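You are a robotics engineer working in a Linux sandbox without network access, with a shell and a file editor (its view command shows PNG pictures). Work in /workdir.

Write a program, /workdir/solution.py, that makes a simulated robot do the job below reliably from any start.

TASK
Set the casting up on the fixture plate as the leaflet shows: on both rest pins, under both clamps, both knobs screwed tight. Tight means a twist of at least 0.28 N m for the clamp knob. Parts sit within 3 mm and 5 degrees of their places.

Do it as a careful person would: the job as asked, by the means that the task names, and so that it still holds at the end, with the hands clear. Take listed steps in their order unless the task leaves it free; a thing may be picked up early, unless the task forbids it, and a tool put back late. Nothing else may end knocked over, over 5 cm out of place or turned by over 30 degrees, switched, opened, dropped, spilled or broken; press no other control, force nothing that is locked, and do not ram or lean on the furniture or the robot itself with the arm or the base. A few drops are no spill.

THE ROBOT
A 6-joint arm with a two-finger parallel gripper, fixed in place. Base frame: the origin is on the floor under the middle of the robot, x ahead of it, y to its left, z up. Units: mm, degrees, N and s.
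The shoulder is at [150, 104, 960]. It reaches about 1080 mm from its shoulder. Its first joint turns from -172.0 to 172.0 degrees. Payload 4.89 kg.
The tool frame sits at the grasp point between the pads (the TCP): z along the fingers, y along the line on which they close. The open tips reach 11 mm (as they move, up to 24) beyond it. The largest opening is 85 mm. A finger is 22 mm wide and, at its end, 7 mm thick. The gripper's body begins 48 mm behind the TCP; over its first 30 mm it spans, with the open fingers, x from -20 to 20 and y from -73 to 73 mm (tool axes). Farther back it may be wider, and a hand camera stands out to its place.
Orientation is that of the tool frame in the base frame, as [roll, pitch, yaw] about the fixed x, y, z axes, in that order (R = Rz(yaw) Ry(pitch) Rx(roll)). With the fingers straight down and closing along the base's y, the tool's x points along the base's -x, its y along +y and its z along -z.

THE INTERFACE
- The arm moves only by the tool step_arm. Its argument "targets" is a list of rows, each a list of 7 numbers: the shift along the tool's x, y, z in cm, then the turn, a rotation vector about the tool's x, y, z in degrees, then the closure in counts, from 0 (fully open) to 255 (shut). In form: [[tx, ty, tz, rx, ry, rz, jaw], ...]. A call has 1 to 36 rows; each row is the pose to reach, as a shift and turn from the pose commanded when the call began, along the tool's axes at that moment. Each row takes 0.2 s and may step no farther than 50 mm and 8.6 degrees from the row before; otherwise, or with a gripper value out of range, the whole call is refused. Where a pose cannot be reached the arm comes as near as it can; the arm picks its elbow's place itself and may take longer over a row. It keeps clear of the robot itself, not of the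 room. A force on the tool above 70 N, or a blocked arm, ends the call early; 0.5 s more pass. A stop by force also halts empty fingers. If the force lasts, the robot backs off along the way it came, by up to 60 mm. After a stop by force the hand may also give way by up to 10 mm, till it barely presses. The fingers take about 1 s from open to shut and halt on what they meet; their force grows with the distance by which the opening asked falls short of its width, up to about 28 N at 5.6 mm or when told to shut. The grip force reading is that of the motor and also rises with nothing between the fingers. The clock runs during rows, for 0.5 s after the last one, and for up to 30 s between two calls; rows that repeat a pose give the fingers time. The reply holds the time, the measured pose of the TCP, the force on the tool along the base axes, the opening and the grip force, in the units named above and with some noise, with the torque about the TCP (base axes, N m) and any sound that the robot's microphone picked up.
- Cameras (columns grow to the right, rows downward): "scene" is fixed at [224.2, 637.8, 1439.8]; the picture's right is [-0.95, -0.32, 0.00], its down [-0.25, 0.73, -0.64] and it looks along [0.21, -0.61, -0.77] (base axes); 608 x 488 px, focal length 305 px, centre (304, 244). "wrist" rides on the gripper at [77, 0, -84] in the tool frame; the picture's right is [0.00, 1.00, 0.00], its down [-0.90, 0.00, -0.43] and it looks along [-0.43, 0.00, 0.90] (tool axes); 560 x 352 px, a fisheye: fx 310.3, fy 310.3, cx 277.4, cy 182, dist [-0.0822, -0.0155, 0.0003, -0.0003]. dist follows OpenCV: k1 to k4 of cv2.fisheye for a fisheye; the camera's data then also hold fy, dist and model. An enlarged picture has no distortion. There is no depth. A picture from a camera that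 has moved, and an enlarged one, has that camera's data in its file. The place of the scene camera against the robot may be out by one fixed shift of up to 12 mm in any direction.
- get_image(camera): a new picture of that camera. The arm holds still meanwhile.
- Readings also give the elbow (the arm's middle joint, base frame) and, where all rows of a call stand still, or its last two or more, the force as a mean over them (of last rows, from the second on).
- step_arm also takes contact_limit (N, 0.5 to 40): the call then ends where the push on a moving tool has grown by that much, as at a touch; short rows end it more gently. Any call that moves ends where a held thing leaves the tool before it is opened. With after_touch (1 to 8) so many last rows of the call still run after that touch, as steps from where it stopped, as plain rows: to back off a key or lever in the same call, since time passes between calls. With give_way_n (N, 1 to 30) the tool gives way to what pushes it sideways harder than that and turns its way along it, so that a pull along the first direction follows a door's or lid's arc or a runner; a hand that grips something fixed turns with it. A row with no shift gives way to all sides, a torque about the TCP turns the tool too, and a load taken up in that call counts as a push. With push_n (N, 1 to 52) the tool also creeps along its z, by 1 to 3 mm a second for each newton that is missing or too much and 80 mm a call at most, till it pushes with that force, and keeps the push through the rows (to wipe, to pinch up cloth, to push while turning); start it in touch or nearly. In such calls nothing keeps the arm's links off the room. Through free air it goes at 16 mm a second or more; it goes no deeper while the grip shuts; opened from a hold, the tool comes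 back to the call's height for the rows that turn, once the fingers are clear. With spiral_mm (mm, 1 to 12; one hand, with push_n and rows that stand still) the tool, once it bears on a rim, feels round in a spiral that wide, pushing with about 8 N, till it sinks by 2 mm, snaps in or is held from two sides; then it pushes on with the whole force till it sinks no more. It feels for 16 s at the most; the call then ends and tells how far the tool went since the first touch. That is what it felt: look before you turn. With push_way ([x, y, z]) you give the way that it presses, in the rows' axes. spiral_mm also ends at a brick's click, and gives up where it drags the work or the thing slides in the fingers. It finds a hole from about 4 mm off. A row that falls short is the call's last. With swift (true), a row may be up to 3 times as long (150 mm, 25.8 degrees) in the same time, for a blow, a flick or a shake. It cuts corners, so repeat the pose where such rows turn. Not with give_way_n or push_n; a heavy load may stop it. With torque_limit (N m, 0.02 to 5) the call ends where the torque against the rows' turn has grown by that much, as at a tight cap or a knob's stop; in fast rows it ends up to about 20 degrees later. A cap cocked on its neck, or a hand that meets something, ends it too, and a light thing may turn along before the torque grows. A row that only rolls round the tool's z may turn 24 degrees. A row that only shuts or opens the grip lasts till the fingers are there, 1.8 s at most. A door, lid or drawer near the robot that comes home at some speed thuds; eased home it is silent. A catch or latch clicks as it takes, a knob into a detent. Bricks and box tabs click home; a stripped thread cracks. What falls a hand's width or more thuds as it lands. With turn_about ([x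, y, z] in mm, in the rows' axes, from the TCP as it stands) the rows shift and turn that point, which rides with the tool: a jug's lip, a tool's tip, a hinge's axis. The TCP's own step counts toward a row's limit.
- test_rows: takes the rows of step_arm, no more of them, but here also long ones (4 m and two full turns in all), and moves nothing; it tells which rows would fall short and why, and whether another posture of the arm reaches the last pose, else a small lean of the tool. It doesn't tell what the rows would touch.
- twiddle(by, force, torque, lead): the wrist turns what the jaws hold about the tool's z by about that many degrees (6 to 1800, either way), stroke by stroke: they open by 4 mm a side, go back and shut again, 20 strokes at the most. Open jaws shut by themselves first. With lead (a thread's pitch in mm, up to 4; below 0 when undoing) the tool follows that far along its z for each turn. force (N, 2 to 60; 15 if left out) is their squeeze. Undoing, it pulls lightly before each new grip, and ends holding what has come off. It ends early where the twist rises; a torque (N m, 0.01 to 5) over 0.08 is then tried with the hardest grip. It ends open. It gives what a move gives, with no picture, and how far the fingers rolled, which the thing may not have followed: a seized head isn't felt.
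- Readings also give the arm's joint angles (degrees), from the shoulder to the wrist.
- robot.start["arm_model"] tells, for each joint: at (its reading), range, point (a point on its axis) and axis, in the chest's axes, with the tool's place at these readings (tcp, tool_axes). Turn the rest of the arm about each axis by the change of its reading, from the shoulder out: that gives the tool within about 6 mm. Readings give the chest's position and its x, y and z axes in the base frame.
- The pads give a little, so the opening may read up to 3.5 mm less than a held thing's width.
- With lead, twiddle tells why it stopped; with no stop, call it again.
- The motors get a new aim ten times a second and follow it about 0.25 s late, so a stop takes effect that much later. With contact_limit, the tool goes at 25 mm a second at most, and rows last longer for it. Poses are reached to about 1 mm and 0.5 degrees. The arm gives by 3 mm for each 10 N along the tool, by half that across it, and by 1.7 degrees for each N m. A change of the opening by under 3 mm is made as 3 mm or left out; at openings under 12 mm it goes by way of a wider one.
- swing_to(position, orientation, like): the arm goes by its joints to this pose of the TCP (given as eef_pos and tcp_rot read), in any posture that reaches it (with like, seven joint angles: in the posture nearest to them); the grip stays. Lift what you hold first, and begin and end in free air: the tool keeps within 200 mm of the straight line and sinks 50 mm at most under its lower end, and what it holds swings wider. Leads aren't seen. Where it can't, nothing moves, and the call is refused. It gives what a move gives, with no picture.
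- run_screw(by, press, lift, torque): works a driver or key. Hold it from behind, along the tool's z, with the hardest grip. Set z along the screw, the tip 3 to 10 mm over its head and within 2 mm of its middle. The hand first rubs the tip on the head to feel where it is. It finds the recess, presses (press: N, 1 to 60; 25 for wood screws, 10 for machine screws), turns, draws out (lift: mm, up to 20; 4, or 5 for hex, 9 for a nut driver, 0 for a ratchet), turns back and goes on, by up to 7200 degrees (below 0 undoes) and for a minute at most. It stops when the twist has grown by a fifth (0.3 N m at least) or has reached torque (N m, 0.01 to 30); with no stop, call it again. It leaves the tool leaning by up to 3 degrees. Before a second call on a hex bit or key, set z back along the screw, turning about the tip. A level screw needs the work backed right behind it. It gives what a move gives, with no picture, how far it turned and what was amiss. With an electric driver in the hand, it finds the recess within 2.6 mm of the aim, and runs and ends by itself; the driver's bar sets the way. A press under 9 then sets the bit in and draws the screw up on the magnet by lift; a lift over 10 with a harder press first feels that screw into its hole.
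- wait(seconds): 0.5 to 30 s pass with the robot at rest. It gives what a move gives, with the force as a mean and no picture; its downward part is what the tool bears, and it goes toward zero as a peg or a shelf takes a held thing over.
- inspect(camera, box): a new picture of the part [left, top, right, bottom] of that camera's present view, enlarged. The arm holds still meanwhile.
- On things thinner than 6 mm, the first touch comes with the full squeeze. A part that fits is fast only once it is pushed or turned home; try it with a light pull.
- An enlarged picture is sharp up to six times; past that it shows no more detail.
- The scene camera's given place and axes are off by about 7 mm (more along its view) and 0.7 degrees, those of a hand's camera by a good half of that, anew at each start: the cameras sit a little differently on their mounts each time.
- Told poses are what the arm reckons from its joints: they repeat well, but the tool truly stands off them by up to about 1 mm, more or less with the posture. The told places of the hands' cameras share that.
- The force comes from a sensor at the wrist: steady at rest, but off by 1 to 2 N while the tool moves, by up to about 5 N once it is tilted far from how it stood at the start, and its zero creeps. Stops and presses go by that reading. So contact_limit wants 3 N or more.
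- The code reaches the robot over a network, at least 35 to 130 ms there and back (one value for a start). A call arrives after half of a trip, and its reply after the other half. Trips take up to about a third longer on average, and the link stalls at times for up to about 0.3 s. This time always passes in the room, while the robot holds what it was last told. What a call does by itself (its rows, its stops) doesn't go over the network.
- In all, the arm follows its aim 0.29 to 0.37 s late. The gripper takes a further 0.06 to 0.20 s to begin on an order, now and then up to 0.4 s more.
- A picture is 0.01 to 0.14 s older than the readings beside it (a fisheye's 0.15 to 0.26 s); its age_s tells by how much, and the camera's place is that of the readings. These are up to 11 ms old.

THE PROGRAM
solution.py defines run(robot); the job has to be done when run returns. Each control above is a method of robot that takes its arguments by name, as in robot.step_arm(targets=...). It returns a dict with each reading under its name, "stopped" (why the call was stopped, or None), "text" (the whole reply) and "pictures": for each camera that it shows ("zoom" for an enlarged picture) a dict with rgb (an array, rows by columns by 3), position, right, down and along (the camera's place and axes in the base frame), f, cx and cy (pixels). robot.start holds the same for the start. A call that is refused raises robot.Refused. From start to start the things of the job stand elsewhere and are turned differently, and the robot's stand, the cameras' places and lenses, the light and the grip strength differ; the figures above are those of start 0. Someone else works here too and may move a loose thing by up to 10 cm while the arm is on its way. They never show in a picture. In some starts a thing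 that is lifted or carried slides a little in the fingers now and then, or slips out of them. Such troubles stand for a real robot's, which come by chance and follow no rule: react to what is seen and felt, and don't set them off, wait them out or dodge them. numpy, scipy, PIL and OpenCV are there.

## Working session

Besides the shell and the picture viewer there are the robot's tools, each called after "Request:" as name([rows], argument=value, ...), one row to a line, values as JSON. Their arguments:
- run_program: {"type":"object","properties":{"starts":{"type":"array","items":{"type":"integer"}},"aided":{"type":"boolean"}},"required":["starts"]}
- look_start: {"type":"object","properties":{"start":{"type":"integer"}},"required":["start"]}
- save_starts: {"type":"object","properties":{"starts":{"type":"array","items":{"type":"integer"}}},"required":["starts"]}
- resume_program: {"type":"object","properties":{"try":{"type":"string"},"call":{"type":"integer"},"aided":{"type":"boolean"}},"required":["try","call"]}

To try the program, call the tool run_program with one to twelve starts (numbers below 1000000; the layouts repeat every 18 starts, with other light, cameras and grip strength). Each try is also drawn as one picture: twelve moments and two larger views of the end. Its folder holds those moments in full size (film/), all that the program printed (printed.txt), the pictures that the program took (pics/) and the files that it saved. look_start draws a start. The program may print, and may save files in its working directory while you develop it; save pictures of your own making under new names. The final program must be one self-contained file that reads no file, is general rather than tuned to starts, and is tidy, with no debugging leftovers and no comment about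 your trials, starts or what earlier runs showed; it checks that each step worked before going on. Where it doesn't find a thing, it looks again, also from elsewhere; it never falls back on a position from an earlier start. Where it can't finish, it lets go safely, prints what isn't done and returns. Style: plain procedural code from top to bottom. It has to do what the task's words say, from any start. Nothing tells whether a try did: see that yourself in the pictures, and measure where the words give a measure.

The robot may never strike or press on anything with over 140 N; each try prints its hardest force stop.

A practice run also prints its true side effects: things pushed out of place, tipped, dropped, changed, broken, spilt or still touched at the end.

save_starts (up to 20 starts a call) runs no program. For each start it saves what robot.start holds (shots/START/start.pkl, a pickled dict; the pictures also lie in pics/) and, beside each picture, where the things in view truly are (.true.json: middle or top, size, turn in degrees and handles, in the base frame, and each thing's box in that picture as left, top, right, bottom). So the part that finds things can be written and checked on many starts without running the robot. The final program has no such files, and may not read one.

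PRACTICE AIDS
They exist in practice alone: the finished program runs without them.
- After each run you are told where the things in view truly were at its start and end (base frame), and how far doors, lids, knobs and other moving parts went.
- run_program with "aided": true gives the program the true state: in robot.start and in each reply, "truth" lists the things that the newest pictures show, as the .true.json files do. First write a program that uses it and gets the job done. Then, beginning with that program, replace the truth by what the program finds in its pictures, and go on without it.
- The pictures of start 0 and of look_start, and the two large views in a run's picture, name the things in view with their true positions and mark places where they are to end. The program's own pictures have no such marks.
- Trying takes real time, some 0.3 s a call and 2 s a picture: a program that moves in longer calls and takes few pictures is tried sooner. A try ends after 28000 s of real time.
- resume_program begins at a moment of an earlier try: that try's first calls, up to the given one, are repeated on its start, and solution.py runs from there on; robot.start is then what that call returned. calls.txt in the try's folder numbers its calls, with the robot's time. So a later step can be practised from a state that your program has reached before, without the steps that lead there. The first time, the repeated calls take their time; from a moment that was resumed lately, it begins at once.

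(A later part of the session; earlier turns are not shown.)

Request:
run_program(starts=[72,74,77,79,80,84,86,89], aided=true)

```text
start 72: the program ran to its end; ended at 1504 s after 635 calls; force stops 1, the hardest at 70 N; side effects: none; picture: runs/018_start72/film.png
truly, at the start (base frame, mm): bearing casting middle [321.0, 446.0, 745.0], turned 50.0 degrees; rest pin middle [413.0, 518.0, 747.0], turned 55.0 degrees; heel clamp middle [651.0, 62.0, 738.0], turned 101.0 degrees; rest pin middle [390.0, 438.0, 747.0], turned 42.0 degrees; heel clamp middle [719.0, 374.0, 738.0], turned -140.0 degrees; clamp knob middle [904.0, 224.0, 744.0], turned -121.0 degrees; clamp knob middle [749.0, 126.0, 744.0], turned -95.0 degrees
truly, at the end (base frame, mm): bearing casting middle [597.0, 315.0, 774.0], turned -42.0 degrees; rest pin middle [569.0, 341.0, 754.0], turned 2.0 degrees; heel clamp middle [655.0, 263.0, 769.0], turned -42.0 degrees; rest pin middle [625.0, 290.0, 754.0], turned -104.0 degrees; heel clamp middle [539.0, 368.0, 769.0], turned 138.0 degrees; clamp knob middle [541.0, 366.0, 808.0], turned 178.0 degrees; clamp knob middle [653.0, 265.0, 808.0], turned 148.0 degrees; leaflet middle [778.0, 533.0, 863.0], turned -41.0 degrees
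Setback: dropped
Setback: dropped
Setback: dropped
Setback: dropped
Setback: dropped
Setback: dropped
Setback: dropped
The casting is clamped and both knobs are tight.

start 74: the program ran to its end; ended at 2041 s after 892 calls; force stops 0; side effects: none; picture: runs/018_start74/film.png
truly, at the start (base frame, mm): bearing casting middle [457.0, 628.0, 763.0], turned -149.0 degrees; rest pin middle [478.0, 328.0, 765.0], turned 161.0 degrees; heel clamp middle [743.0, 30.0, 756.0], turned 68.0 degrees; rest pin middle [602.0, 436.0, 765.0], turned 163.0 degrees; heel clamp middle [774.0, 321.0, 756.0], turned 3.0 degrees; clamp knob middle [660.0, 117.0, 762.0], turned 1.0 degrees; clamp knob middle [921.0, 112.0, 762.0], turned 169.0 degrees
truly, at the end (base frame, mm): bearing casting middle [659.0, 290.0, 792.0], turned 132.0 degrees; heel clamp middle [712.0, 230.0, 787.0], turned -47.0 degrees; rest pin middle [684.0, 261.0, 772.0], turned -16.0 degrees; heel clamp middle [605.0, 347.0, 787.0], turned 133.0 degrees; clamp knob middle [709.0, 233.0, 826.0], turned -97.0 degrees; clamp knob middle [608.0, 345.0, 826.0], turned 112.0 degrees; leaflet middle [876.0, 482.0, 881.0], turned -51.0 degrees
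Setback: dropped
Setback: stopped in row 3: the held thing left the tool; the commanded pose is now the measured one
Setback: stopped in row 8: the held thing left the tool; the commanded pose is now the measured one
Setback: dropped
Setback: stopped in row 4: the held thing left the tool; the commanded pose is now the measured one
Setback: stopped in row 10: the held thing left the tool; the commanded pose is now the measured one
Setback: stopped in row 7: the held thing left the tool; the commanded pose is now the measured one
Setback: dropped
Setback: stopped in row 4: the held thing left the tool; the commanded pose is now the measured one
Setback: dropped
Setback: dropped
Setback: dropped
The casting is clamped and both knobs are tight.

start 77: the program ran to its end; ended at 1623 s after 746 calls; force stops 0; side effects: none; picture: runs/018_start77/film.png
truly, at the start (base frame, mm): bearing casting middle [-11.0, 544.0, 763.0], turned -88.0 degrees; rest pin middle [-23.0, 679.0, 765.0], turned 138.0 degrees; heel clamp middle [500.0, 607.0, 756.0], turned 57.0 degrees; rest pin middle [290.0, 477.0, 765.0], turned -1.0 degrees; heel clamp middle [512.0, 709.0, 756.0], turned 56.0 degrees; clamp knob middle [408.0, 459.0, 761.0], turned 167.0 degrees; clamp knob middle [288.0, 533.0, 761.0], turned -77.0 degrees
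truly, at the end (base frame, mm): bearing casting middle [248.0, 636.0, 792.0], turned -177.0 degrees; heel clamp middle [327.0, 641.0, 786.0], turned 3.0 degrees; heel clamp middle [170.0, 632.0, 786.0], turned -177.0 degrees; clamp knob middle [173.0, 631.0, 825.0], turned 74.0 degrees; clamp knob middle [323.0, 640.0, 825.0], turned 73.0 degrees; leaflet middle [337.0, 921.0, 880.0], turned 19.0 degrees
Setback: dropped
Setback: dropped
Setback: stopped in row 8: the held thing left the tool; the commanded pose is now the measured one
Setback: dropped
Setback: dropped
Setback: dropped
Setback: dropped
Setback: dropped
The casting is clamped and both knobs are tight.

start 79: the program ran to its end; ended at 1468 s after 603 calls; force stops 0; side effects: none; picture: runs/018_start79/film.png
truly, at the start (base frame, mm): bearing casting middle [39.0, 635.0, 755.0], turned -177.0 degrees; rest pin middle [76.0, 761.0, 757.0], turned -41.0 degrees; heel clamp middle [557.0, 481.0, 748.0], turned -3.0 degrees; rest pin middle [107.0, 485.0, 757.0], turned 23.0 degrees; heel clamp middle [575.0, 622.0, 758.0], turned -26.0 degrees; clamp knob middle [262.0, 728.0, 753.0], turned 50.0 degrees; clamp knob middle [387.0, 741.0, 753.0], turned -91.0 degrees
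truly, at the end (base frame, mm): bearing casting middle [342.0, 635.0, 784.0], turned -179.0 degrees; heel clamp middle [264.0, 633.0, 778.0], turned -179.0 degrees; rest pin middle [381.0, 635.0, 764.0], turned -161.0 degrees; heel clamp middle [421.0, 635.0, 778.0], turned 1.0 degrees; clamp knob middle [268.0, 633.0, 817.0], turned -109.0 degrees; clamp knob middle [418.0, 635.0, 817.0], turned -109.0 degrees
Setback: dropped
Setback: dropped
Setback: dropped
Setback: dropped
Setback: dropped
Setback: dropped
Setback: dropped
The casting is clamped and both knobs are tight.

start 80: the program ran to its end; ended at 1944 s after 828 calls; force stops 0; side effects: none; picture: runs/018_start80/film.png
truly, at the start (base frame, mm): bearing casting middle [67.0, 735.0, 764.0], turned -170.0 degrees; rest pin middle [-146.0, 798.0, 766.0], turned -83.0 degrees; heel clamp middle [310.0, 438.0, 757.0], turned 97.0 degrees; rest pin middle [205.0, 498.0, 766.0], turned 113.0 degrees; heel clamp middle [414.0, 642.0, 757.0], turned -134.0 degrees; clamp knob middle [264.0, 736.0, 762.0], turned 162.0 degrees; clamp knob middle [194.0, 770.0, 762.0], turned 87.0 degrees
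truly, at the end (base frame, mm): bearing casting middle [162.0, 629.0, 793.0], turned 5.0 degrees; rest pin middle [199.0, 633.0, 773.0], turned -74.0 degrees; heel clamp middle [83.0, 623.0, 787.0], turned -175.0 degrees; heel clamp middle [240.0, 636.0, 787.0], turned 5.0 degrees; clamp knob middle [236.0, 636.0, 826.0], turned -45.0 degrees; clamp knob middle [86.0, 623.0, 826.0], turned -15.0 degrees; leaflet middle [110.0, 910.0, 882.0], turned 6.0 degrees
Setback: dropped
Setback: dropped
Setback: the casting is no longer where it was
Setback: dropped
Setback: dropped
Setback: dropped
Setback: dropped
Setback: dropped
The casting is clamped and both knobs are tight.

start 84: the program ran to its end; ended at 2173 s after 925 calls; force stops 0; side effects: none; picture: runs/018_start84/film.png
truly, at the start (base frame, mm): bearing casting middle [550.0, -506.0, 746.0], turned 81.0 degrees; rest pin middle [298.0, -535.0, 748.0], turned 98.0 degrees; heel clamp middle [312.0, -474.0, 739.0], turned 29.0 degrees; rest pin middle [502.0, -750.0, 748.0], turned 157.0 degrees; heel clamp middle [94.0, -608.0, 739.0], turned 29.0 degrees; clamp knob middle [350.0, -765.0, 745.0], turned 106.0 degrees; clamp knob middle [162.0, -929.0, 745.0], turned 156.0 degrees
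truly, at the end (base frame, mm): bearing casting middle [550.0, -506.0, 746.0], turned 81.0 degrees; rest pin middle [75.0, -543.0, 744.0], turned -79.0 degrees; heel clamp middle [312.0, -474.0, 739.0], turned 29.0 degrees; rest pin middle [434.0, -615.0, 756.0], turned -154.0 degrees; heel clamp middle [94.0, -608.0, 739.0], turned 29.0 degrees; clamp knob middle [350.0, -765.0, 745.0], turned 106.0 degrees; clamp knob middle [162.0, -929.0, 745.0], turned 156.0 degrees
Setback: the pin is no longer where it was
Setback: dropped
Setback: dropped
Setback: stopped in row 6: the held thing left the tool; the commanded pose is now the measured one
Setback: no loose pin was found
Setback: stopped in row 9: the held thing left the tool; the commanded pose is now the measured one
Setback: stopped in row 6: the held thing left the tool; the commanded pose is now the measured one
Setback: row 1 steps farther than a row can; nothing moved
Setback: row 1 steps farther than a row can; nothing moved
Setback: row 1 steps farther than a row can; nothing moved
Setback: row 1 steps farther than a row can; nothing moved
Setback: no loose pin was found
Setback: row 1 steps farther than a row can; nothing moved
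Setback: row 1 steps farther than a row can; nothing moved
Setback: row 1 steps farther than a row can; nothing moved
Setback: row 1 steps farther than a row can; nothing moved
Setback: row 1 steps farther than a row can; nothing moved
Not done: the second rest pin isn't in its place; the casting isn't in its place; the first clamp isn't in its place; the second clamp isn't in its place; the first knob isn't in its place; the second knob isn't in its place

start 86: the program ran to its end; ended at 2048 s after 836 calls; force stops 0; side effects: none; picture: runs/018_start86/film.png
truly, at the start (base frame, mm): bearing casting middle [338.0, 460.0, 752.0], turned 115.0 degrees; rest pin middle [537.0, 321.0, 749.0], turned -36.0 degrees; heel clamp middle [830.0, 232.0, 745.0], turned 81.0 degrees; rest pin middle [492.0, 669.0, 754.0], turned 142.0 degrees; heel clamp middle [740.0, 368.0, 753.0], turned 50.0 degrees; clamp knob middle [777.0, 119.0, 750.0], turned -81.0 degrees; clamp knob middle [645.0, 464.0, 750.0], turned 82.0 degrees
truly, at the end (base frame, mm): bearing casting middle [611.0, 378.0, 781.0], turned 139.0 degrees; rest pin middle [640.0, 353.0, 761.0], turned -41.0 degrees; heel clamp middle [671.0, 327.0, 776.0], turned -41.0 degrees; rest pin middle [582.0, 403.0, 761.0], turned 48.0 degrees; heel clamp middle [552.0, 429.0, 776.0], turned 139.0 degrees; clamp knob middle [554.0, 427.0, 814.0], turned -61.0 degrees; clamp knob middle [668.0, 329.0, 814.0], turned 29.0 degrees; leaflet middle [889.0, 519.0, 870.0], turned -35.0 degrees
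Setback: dropped
Setback: dropped
Setback: dropped
Setback: the part in the hand doesn't look as it should
Setback: stopped in row 5: the held thing left the tool; the commanded pose is now the measured one
Setback: dropped
Setback: dropped
Setback: dropped
Setback: dropped
The casting is clamped and both knobs are tight.

start 89: the program ran to its end; ended at 1276 s after 562 calls; force stops 0; side effects: none; picture: runs/018_start89/film.png
truly, at the start (base frame, mm): bearing casting middle [266.0, 533.0, 762.0], turned -48.0 degrees; rest pin middle [443.0, 396.0, 764.0], turned 20.0 degrees; heel clamp middle [775.0, 391.0, 755.0], turned -117.0 degrees; rest pin middle [685.0, 477.0, 764.0], turned -5.0 degrees; heel clamp middle [858.0, 263.0, 755.0], turned 83.0 degrees; clamp knob middle [687.0, 185.0, 760.0], turned -121.0 degrees; clamp knob middle [500.0, 209.0, 760.0], turned 139.0 degrees; leaflet middle [735.0, 614.0, 880.0], turned -35.0 degrees
truly, at the end (base frame, mm): bearing casting middle [578.0, 343.0, 791.0], turned 147.0 degrees; rest pin middle [610.0, 322.0, 771.0], turned -68.0 degrees; heel clamp middle [643.0, 300.0, 785.0], turned -33.0 degrees; heel clamp middle [512.0, 385.0, 785.0], turned 147.0 degrees; clamp knob middle [641.0, 302.0, 825.0], turned -63.0 degrees; clamp knob middle [515.0, 383.0, 824.0], turned 37.0 degrees; leaflet middle [735.0, 614.0, 880.0], turned -35.0 degrees
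Setback: dropped
Setback: dropped
Setback: dropped
Setback: dropped
Setback: dropped
Setback: dropped
Setback: dropped
The casting is clamped and both knobs are tight.
```

```bash
cd /workdir; ls; wc -l src/*; cat dev/show.sh dev/sum.sh dev/build.sh dev/final.sh; ls -d */ ; ls runs 2>/dev/null | tail -20
```

```text
dev
keep
pics
runs
shots
solution.py
src
start0
  212 src/10_shapes.py
  139 src/20_arm.py
   89 src/30_camera.py
  138 src/40_plate.py
  232 src/50_fit.py
  242 src/60_look.py
  209 src/70_grip.py
  293 src/80_job.py
 1554 total
#!/bin/bash
# show.sh run [from] [to] [pattern]
awk -F'[][]' -v a=${2:-0} -v b=${3:-99999} '$2>=a && $2<=b' /workdir/runs/$1/debug.txt | grep -E "${4:-.}" | sed -e 's/  */ /g; s/\[ /[/g; s/ \]/]/g; s/stopped in row/row/; s/; the commanded.*//' | cut -c1-200
#!/bin/bash
# setbacks with context, and notable events
for r in /workdir/runs/$1_*; do b=$(basename $r); echo "== $b"; /workdir/dev/show.sh $b | awk '{l[NR]=$0} END{for(i=1;i<=NR;i++){k=0; if(l[i]~/SETBACK|spiral|\] push|MISCH/||l[i+1]~/SETBACK/||(l[i]~/examine/&&l[i]~/None/))k=1; if(l[i]~/in hand/){s=l[i];sub(/.*in hand [a-z]* \[/,"",s);gsub(/\]/,"",s);split(s,a," ");if(a[1]*a[1]+a[3]*a[3]>2.2||a[5]*a[5]>6||(a[7]<.7&&a[8]<.7))k=1}; if(l[i]~/\] check/){s=l[i];sub(/.*check \[/,"",s);gsub(/\]/,"",s);split(s,a," ");if(a[7]<.7||a[1]*a[1]+a[2]*a[2]>1.5)k=1}; if(l[i]~/\] seat/&&l[i]~/ 0\.[0-6][0-9]* \[/)k=1; if(k)print l[i]}}'; done
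#!/bin/bash
cd /workdir; cat src/[0-9]*.py dev/dbg.py "$@" > solution.py; python -c "import solution"
#!/bin/bash
cd /workdir; cat src/[0-9]*.py | grep -v '# DEBUG' > solution.py; python -c "import solution"
dev/
keep/
pics/
runs/
shots/
src/
start0/
016_start56
016_start57
016_start58
016_start59
016_start60
016_start61
017_start62
017_start63
017_start66
017_start67
017_start68
017_start69
018_start72
018_start74
018_start77
018_start79
018_start80
018_start84
018_start86
018_start89
```

```bash
cd /workdir; cat src/10_shapes.py src/20_arm.py
```

```text
"""Sets the bearing casting up on the fixture plate: pins, casting, clamps, knobs.

Poses are 4 x 4 matrices in the base frame; units are mm, degrees and N.
Every thing, and the hand, is modelled as a few convex pieces. The same pieces
serve to find a thing in the pictures and to keep the arm clear of it.
"""
from contextlib import suppress
from functools import lru_cache

import cv2
import numpy as np
from numpy.lib.stride_tricks import sliding_window_view
from numpy.linalg import inv, norm
from scipy.optimize import least_squares
from scipy.spatial import ConvexHull
from scipy.spatial.transform import Rotation

UP = np.array([0.0, 0.0, 1.0])
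state = {}


# ---------------------------------------------------------------- geometry

def shift(*offset):
    pose = np.eye(4)
    pose[:3, 3] = np.ravel(offset)
    return pose


def turn(*vector):
    pose = np.eye(4)
    pose[:3, :3] = cv2.Rodrigues(np.radians(np.ravel(vector), dtype=float))[0]
    return pose


def frame(x_axis, z_axis, origin):
    pose = shift(origin)
    pose[:3, :3] = np.array([x_axis, np.cross(z_axis, x_axis), z_axis]).T
    return pose


def placed(pose, points):
    return np.asarray(points) @ pose[:3, :3].T + pose[:3, 3]


def nudged(pose, step):
    """The pose shifted by step[:3] and turned about its origin by step[3:], in base axes."""
    return shift(pose[:3, 3] + step[:3]) @ turn(step[3:]) @ shift(-pose[:3, 3]) @ pose


def difference(pose, origin):
    """The step that nudges origin to pose."""
    vector = Rotation.from_matrix(pose[:3, :3] @ origin[:3, :3].T).as_rotvec(degrees=True)
    return np.r_[pose[:3, 3] - origin[:3, 3], vector]


def unit(vector):
    return vector / np.maximum(norm(vector, axis=-1, keepdims=True), 1e-9)


def angle(a, b):
    return np.degrees(np.arccos(np.clip(unit(a) @ unit(b), -1, 1)))


# ------------------------------------------------------------------ shapes

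def hull(colour, points):
    """A convex piece: its corners, its planes, and samples of its edges."""
    body = ConvexHull(points)
    normals = body.equations[:, :3]
    middle = (body.min_bound + body.max_bound) / 2
    radius = norm(body.points - middle, axis=1).max()
    spacing = max(1.2, radius / 35)
    edges = []
    for face, neighbours in enumerate(body.neighbors):
        for corner, other in enumerate(neighbours):
            if other > face and normals[face] @ normals[other] < 0.9999:
                a, b = body.points[np.delete(body.simplices[face], corner)]
                count = round(norm(b - a) / spacing)
                edges += [(a + (b - a) * (k + 0.5) / count, unit(b - a), normals[face], normals[other])
                          for k in range(count)]
    return {"colour": colour, "corners": body.points[body.vertices], "edges": np.array(edges),
            "planes": np.unique(body.equations.round(4), axis=0), "middle": middle, "radius": radius}


def prism(colour, core, profile, pose=np.eye(4)):
    """The flat figure core, widened by a radius at each height of the profile."""
    count = 40 if max(radius for radius, _ in profile) > 4.9 else 20
    ways = np.linspace(0, 2 * np.pi, count, endpoint=False)
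    return hull(colour, placed(pose, [(x + radius * np.cos(a), y + radius * np.sin(a), z)
                                      for x, y in core for radius, z in profile for a in ways]))


def block(colour, xs, ys, zs, pose=np.eye(4)):
    return hull(colour, placed(pose, [(x, y, z) for x in xs for y in ys for z in zs]))


def oblong(x, y):
    return [(x, y), (-x, y), (-x, -y), (x, -y)]


AXIS = [(0, 0)]
PLATE_THICKNESS = 20
BUSH_X, STUD_X, STUD_HEIGHT = 38, 75, 48
HOLES = np.array([(x, y, 0) for x in (-113, -75, -38, 0, 38, 75, 113) for y in (-38, 38)]
                 + [(0, 0, 0), (-BUSH_X, 0, 0), (BUSH_X, 0, 0)], float)

# A part's origin lies in its underside, on the axis along which it is fitted.
# The plate's origin is the middle of its top, the leaflet's that of its front edge.
SHAPES = {
    "pin": [prism("black", AXIS, [(11.5, 13), (12, 13.5), (12, 21.5), (11.5, 22)]),
            prism("steel", AXIS, [(4.5, 0), (6, 1.5), (6, 13)]),
            prism("steel", AXIS, [(5, 22), (5, 29), (2.6, 34)])],
    "casting": [prism("red", oblong(41.5, 6.5), [(14.5, 0), (14.5, 14.5), (13, 16)]),
                prism("red", AXIS, [(19, 16), (18.5, 28.5), (17, 30)])],
    "clamp": [prism("blue", [(x, side * y) for x, y in ((-38, 12.5), (22.9, 12.5), (31, 8.7))
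                             for side in (-1, 1)], [(0, 25), (0.5, 25.5), (0.5, 36.5), (0, 37)]),
              block("blue", (-38.5, -27.5), (-12.8, 12.8), (0, 25.5))],
    "knob": [prism("black", [(15.3, 0), (0, 11), (-15.3, 0), (0, -11)],
                   [(4.7, 14), (4.7, 25), (2.7, 27)], turn(0, 0, a)) for a in (0, 60, 120)]
            + [prism("orange", AXIS, [(9, 0), (9, 14)])],
    "rack": [prism("pale", oblong(51, 14), [(4, 0), (4, 15)])],
    "bar": [block("pale", (-55, 55), (-11, 11), (0, 25))],
    "plate": [prism("grey", oblong(125, 50), [(5, -PLATE_THICKNESS), (5, 0)])]
             + [prism("steel", [(x, 0)], [(4, 6), (4, STUD_HEIGHT)]) for x in (-STUD_X, STUD_X)]
             + [prism("black", [(x, 0)], [(8, 0), (8, 6.5)]) for x in (-STUD_X, STUD_X)],
    "leaflet": [hull("printed", [(x, y, z) for x in (-210, 210)
                                 for y, z in ((0, 0), (140, 266), (193, 0))])],
}


def tip_reach(opening):
    """How far the fingertips stand beyond the TCP."""
    return np.sqrt(57.5 ** 2 - (opening / 2 - 5.7) ** 2) - 33


CAMERA = frame([0, 1, 0], [-0.4305, 0, 0.9026], [78, 0, -84])
HAND_BODY = [prism("black", AXIS, [(39, -145), (39, -88), (25, -64)]),
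             block("black", (-56, -36), (-20, 20), (-120, -66)),
             block("black", (-17, 17), (-20, 20), (-24, 18), CAMERA)]
ARM_LINK = [prism("grey", AXIS, [(35, -58), (52, -35), (52, 100)])]
BENCH = [block("wood", (-2000, 2000), (-2000, 2000), (-700, 0))]


@lru_cache(maxsize=None)
def finger_shape(opening):
    inner, tip = opening / 2, tip_reach(opening)
    sections = [(11, [(inner, tip), (inner + 7.3, tip), (inner + 7.3, tip - 38), (inner, tip - 38)]),
                (9, [(inner + 7, tip - 5), (inner + 12, tip - 12), (inner + 29, tip - 46),
                     (inner + 7, tip - 46)]),
                (19.5, [(inner + 2, tip - 41), (inner + 12, tip - 38), (inner + 31, tip - 48),
                        (min(69, inner + 58), -88), (8, -80)])]
    return [hull("black", [(x, side * y, z) for x in (-half, half) for y, z in figure])
            for half, figure in sections for side in (-1, 1)]


def solid(shape, pose, sweep=None):
    """The pieces of a shape at a pose; with sweep, drawn out along that shift."""
    pieces = []
    for piece in shape:
        corners = placed(pose, piece["corners"])
        middle, radius = placed(pose, piece["middle"]), piece["radius"]
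        if sweep is not None:
            corners = np.r_[corners, corners + sweep]
            middle, radius = middle + sweep / 2, radius + norm(sweep) / 2
        normals = piece["planes"][:, :3] @ pose[:3, :3].T
        pieces.append({"colour": piece["colour"], "corners": corners, "middle": middle,
                       "radius": radius, "axes": pose[:3, :3].T, "normals": normals,
                       "offsets": piece["planes"][:, 3] - normals @ pose[:3, 3]})
    return pieces


def gap(pieces, others, enough=30):
    """The least distance between two sets of pieces, up to enough; below 0 where they overlap."""
    least = enough
    middles = np.array([b["middle"] for b in others])
    radii = np.array([b["radius"] for b in others])
    for a in pieces:
        for index in np.flatnonzero(norm(middles - a["middle"], axis=1) - radii - a["radius"] < least):
            b = others[index]
            if ((a["corners"] @ b["normals"].T).min(0) + b["offsets"]).max() >= least:
                continue
            crossed = np.cross(a["axes"][:, None], b["axes"]).reshape(9, 3)
            axes = np.r_[a["normals"], b["normals"], unit(crossed[norm(crossed, axis=1) > 0.05])].T
            on_a, on_b = a["corners"] @ axes, b["corners"] @ axes
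            least = min(least, max((on_a.min(0) - on_b.max(0)).max(), (on_b.min(0) - on_a.max(0)).max()))
    return least


def ray_entry(piece, eye, points, margin):
    """At what share of the way from the eye to each point the ray enters the piece; inf if never."""
    entry = np.full(len(points), np.inf)
    rays = points - eye
    near = norm(np.cross(unit(rays), piece["middle"] - eye), axis=1) < piece["radius"] + margin
    slopes = rays[near] @ piece["normals"].T + 1e-12
    crossings = -(piece["normals"] @ eye + piece["offsets"] - margin) / slopes
    first = np.where(slopes < 0, crossings, 0).max(1)
    last = np.where(slopes > 0, crossings, np.inf).min(1)
    entry[near] = np.where(first < last, first, np.inf)
    return entry


def surroundings(*without):
    """The pieces of all that is known to be on the bench."""
    return [piece for thing in state["things"] if not any(thing is other for other in without)
            for piece in solid(SHAPES[thing["kind"]], thing["pose"])]


def obstacles(*without):
    return surroundings(*without) + solid(BENCH, shift(0, 0, state["bench"]))


# --------------------------------------------------------------------- arm

UPPER_ARM, FOREARM, WRIST_ASIDE, WRIST_LINK, WRIST_TO_TCP = 425, 392, 134, 100, 242
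JOINT_LOW = np.array([-165, -60, 0, 14, -20, 25, -168])
JOINT_HIGH = np.array([165, 105, 0, 152, 215, 155, 168])
WIDE_OPEN, SHUT = 85, 0


class Setback(Exception):
    """A step went wrong, and the bench has to be looked at again."""


def note(reply):
    """Keeps the readings of a reply."""
    tool = shift(reply["eef_pos"])
    tool[:3, :3] = Rotation.from_euler("xyz", reply["tcp_rot"], degrees=True).as_matrix()
    state.update(tool=tool, reply=reply)
    return reply


def wrist_axes(position, pointing):
    """The wrist's place from the shoulder, the first joint's angle, and the wrist's two axes."""
    wrist = position - WRIST_TO_TCP * pointing - state["shoulder"]
    heading = np.arctan2(wrist[1], wrist[0]) - np.arcsin(WRIST_ASIDE / max(norm(wrist[:2]), WRIST_ASIDE))
    aside = np.array([-np.sin(heading), np.cos(heading), 0])
    return wrist, heading, aside, unit(np.cross(pointing, aside))


def posture(tool):
    """The joint angles that give a tool pose with the elbow up."""
    pointing = tool[:3, 2]
    wrist, heading, aside, link = wrist_axes(tool[:3, 3], pointing)
    ahead = np.cross(aside, UP)
    out, height = (wrist - WRIST_LINK * link) @ np.array([ahead, UP]).T
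    bend = np.clip((out ** 2 + height ** 2 - UPPER_ARM ** 2 - FOREARM ** 2) / (2 * UPPER_ARM * FOREARM), -1, 1)
    elbow = np.arccos(bend)
    shoulder = np.arctan2(out, height) - np.arctan2(FOREARM * np.sin(elbow), UPPER_ARM + FOREARM * bend)
    pitch = shoulder + elbow - np.arctan2(-link[2], link @ ahead)
    roll = np.arctan2(tool[:3, 0] @ np.cross(link, pointing), -tool[:3, 0] @ link)
    return np.degrees([heading, shoulder, 0, elbow, pitch, np.arccos(pointing @ aside), roll])


def reachable(tool, slack=0):
    joints = posture(tool)
    return np.all(joints >= JOINT_LOW - slack) and np.all(joints <= JOINT_HIGH + slack)


def tool_pose(position, pointing, roll):
    """The tool pose with the given angle of the last joint."""
    return frame(-wrist_axes(position, pointing)[3], pointing, position) @ turn(0, 0, roll)


def arm_solid(tool):
    """The wrist and the forearm at a tool pose."""
    wrist, _, aside, link = wrist_axes(tool[:3, 3], tool[:3, 2])
    slope = np.radians(posture(tool)[[1, 3]].sum())
    back = -np.sin(slope) * np.cross(aside, UP) - np.cos(slope) * UP
    wrist = wrist + state["shoulder"]
    knee = wrist - WRIST_LINK * link
    end = knee - WRIST_ASIDE * aside
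    links = [(link, tool[:3, 2], wrist), (aside, link, knee), (link, aside, end)]
    links += [(aside, back, end + back * length) for length in (60, 200)]
    return [piece for axes in links for piece in solid(ARM_LINK, frame(*axes))]


def fingers_now(tool):
    return solid(finger_shape(round(state["reply"]["grip_width"])), tool)


def moving_solid(tool):
    """All that moves with the tool."""
    pieces = fingers_now(tool) + solid(HAND_BODY, tool) + arm_solid(tool)
    if state["held"]:
        pieces += solid(SHAPES[state["held"]["kind"]], tool @ state["held"]["in hand"])
    return pieces


def stretch(start, end, mm, degrees):
    """Evenly spaced poses from start to end, along which the last joint stays in its range."""
    rolls = posture(start)[6], posture(end)[6]
    count = int(norm(end[:3, 3] - start[:3, 3]) / mm) + 1
    while True:
        blends = [(start + (end - start) * k / count, np.interp(k, (0, count), rolls))
                  for k in range(count + 1)]
        poses = [tool_pose(blend[:3, 3], unit(blend[:3, 2]), roll) for blend, roll in blends]
        largest = max(norm(difference(a, b)[3:]) for a, b in zip(poses, poses[1:]))
        if largest <= degrees or count > 200:
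            return poses[1:]
        count = int(count * largest / degrees) + 1


def follow(robot, poses, **options):
    """Sends the poses as rows, and returns why the arm stopped early, if it did."""
    jaw = float(np.clip(255 - 3 * state["opening"], 0, 255))
    for first in range(0, len(poses), 20):
        origin = inv(state["tool"])
        steps = [difference(origin @ pose, np.eye(4)) for pose in poses[first:first + 20]]
        rows = [[*(step[:3] / 10).tolist(), *step[3:].tolist(), jaw] for step in steps]
        stopped = note(robot.step_arm(targets=rows, **options))["stopped"]
        if stopped:
            return stopped
    return None


def move(robot, target, mm=25, **options):
    """Goes straight to the target."""
    return follow(robot, stretch(state["tool"], target, mm, 6.5) + [target], **options)


def set_fingers(robot, opening):
    if opening != state["opening"]:
        state["opening"] = opening
        follow(robot, [state["tool"]] * 3)


def travel(robot, target):
    """Goes to the target through free air, by the lowest way that keeps clear of everything."""
    start, others = state["tool"], obstacles()
    inward = unit((state["shoulder"] - (start[:3, 3] + target[:3, 3]) / 2) * [1, 1, 0])
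    low = min(start[2, 3], target[2, 3])
    ends = [gap(moving_solid(pose), others) - 2 for pose in (start, target)]
    for pull in (0, 60, 120, 200):
        for rise in (0, 20, 40, 60, 80, 110, 150, 200):
            tops = [shift(pull * inward + max(0, low + rise - pose[2, 3]) * UP) @ pose
                    for pose in (start, target)]
            legs = [(start, tops[0], min(ends[0], 14)), (tops[0], tops[1], min(max(ends), 14)),
                    (tops[1], target, min(ends[1], 14))]
            legs = [leg for leg in legs if not np.allclose(leg[0], leg[1])]
            if all(posture(pose)[3] > 8 and gap(moving_solid(pose), others, need) >= need
                   for a, b, need in legs for pose in stretch(a, b, 14, 12)):
                pace = 25 if state["held"] else 40
                poses = [pose for a, b, _ in legs for pose in stretch(a, b, pace, 7) + [b]]
                stopped = follow(robot, poses + [target] * 2)
                if stopped:
                    raise Setback(stopped)
                return
    raise Setback("no clear way for the arm")
```

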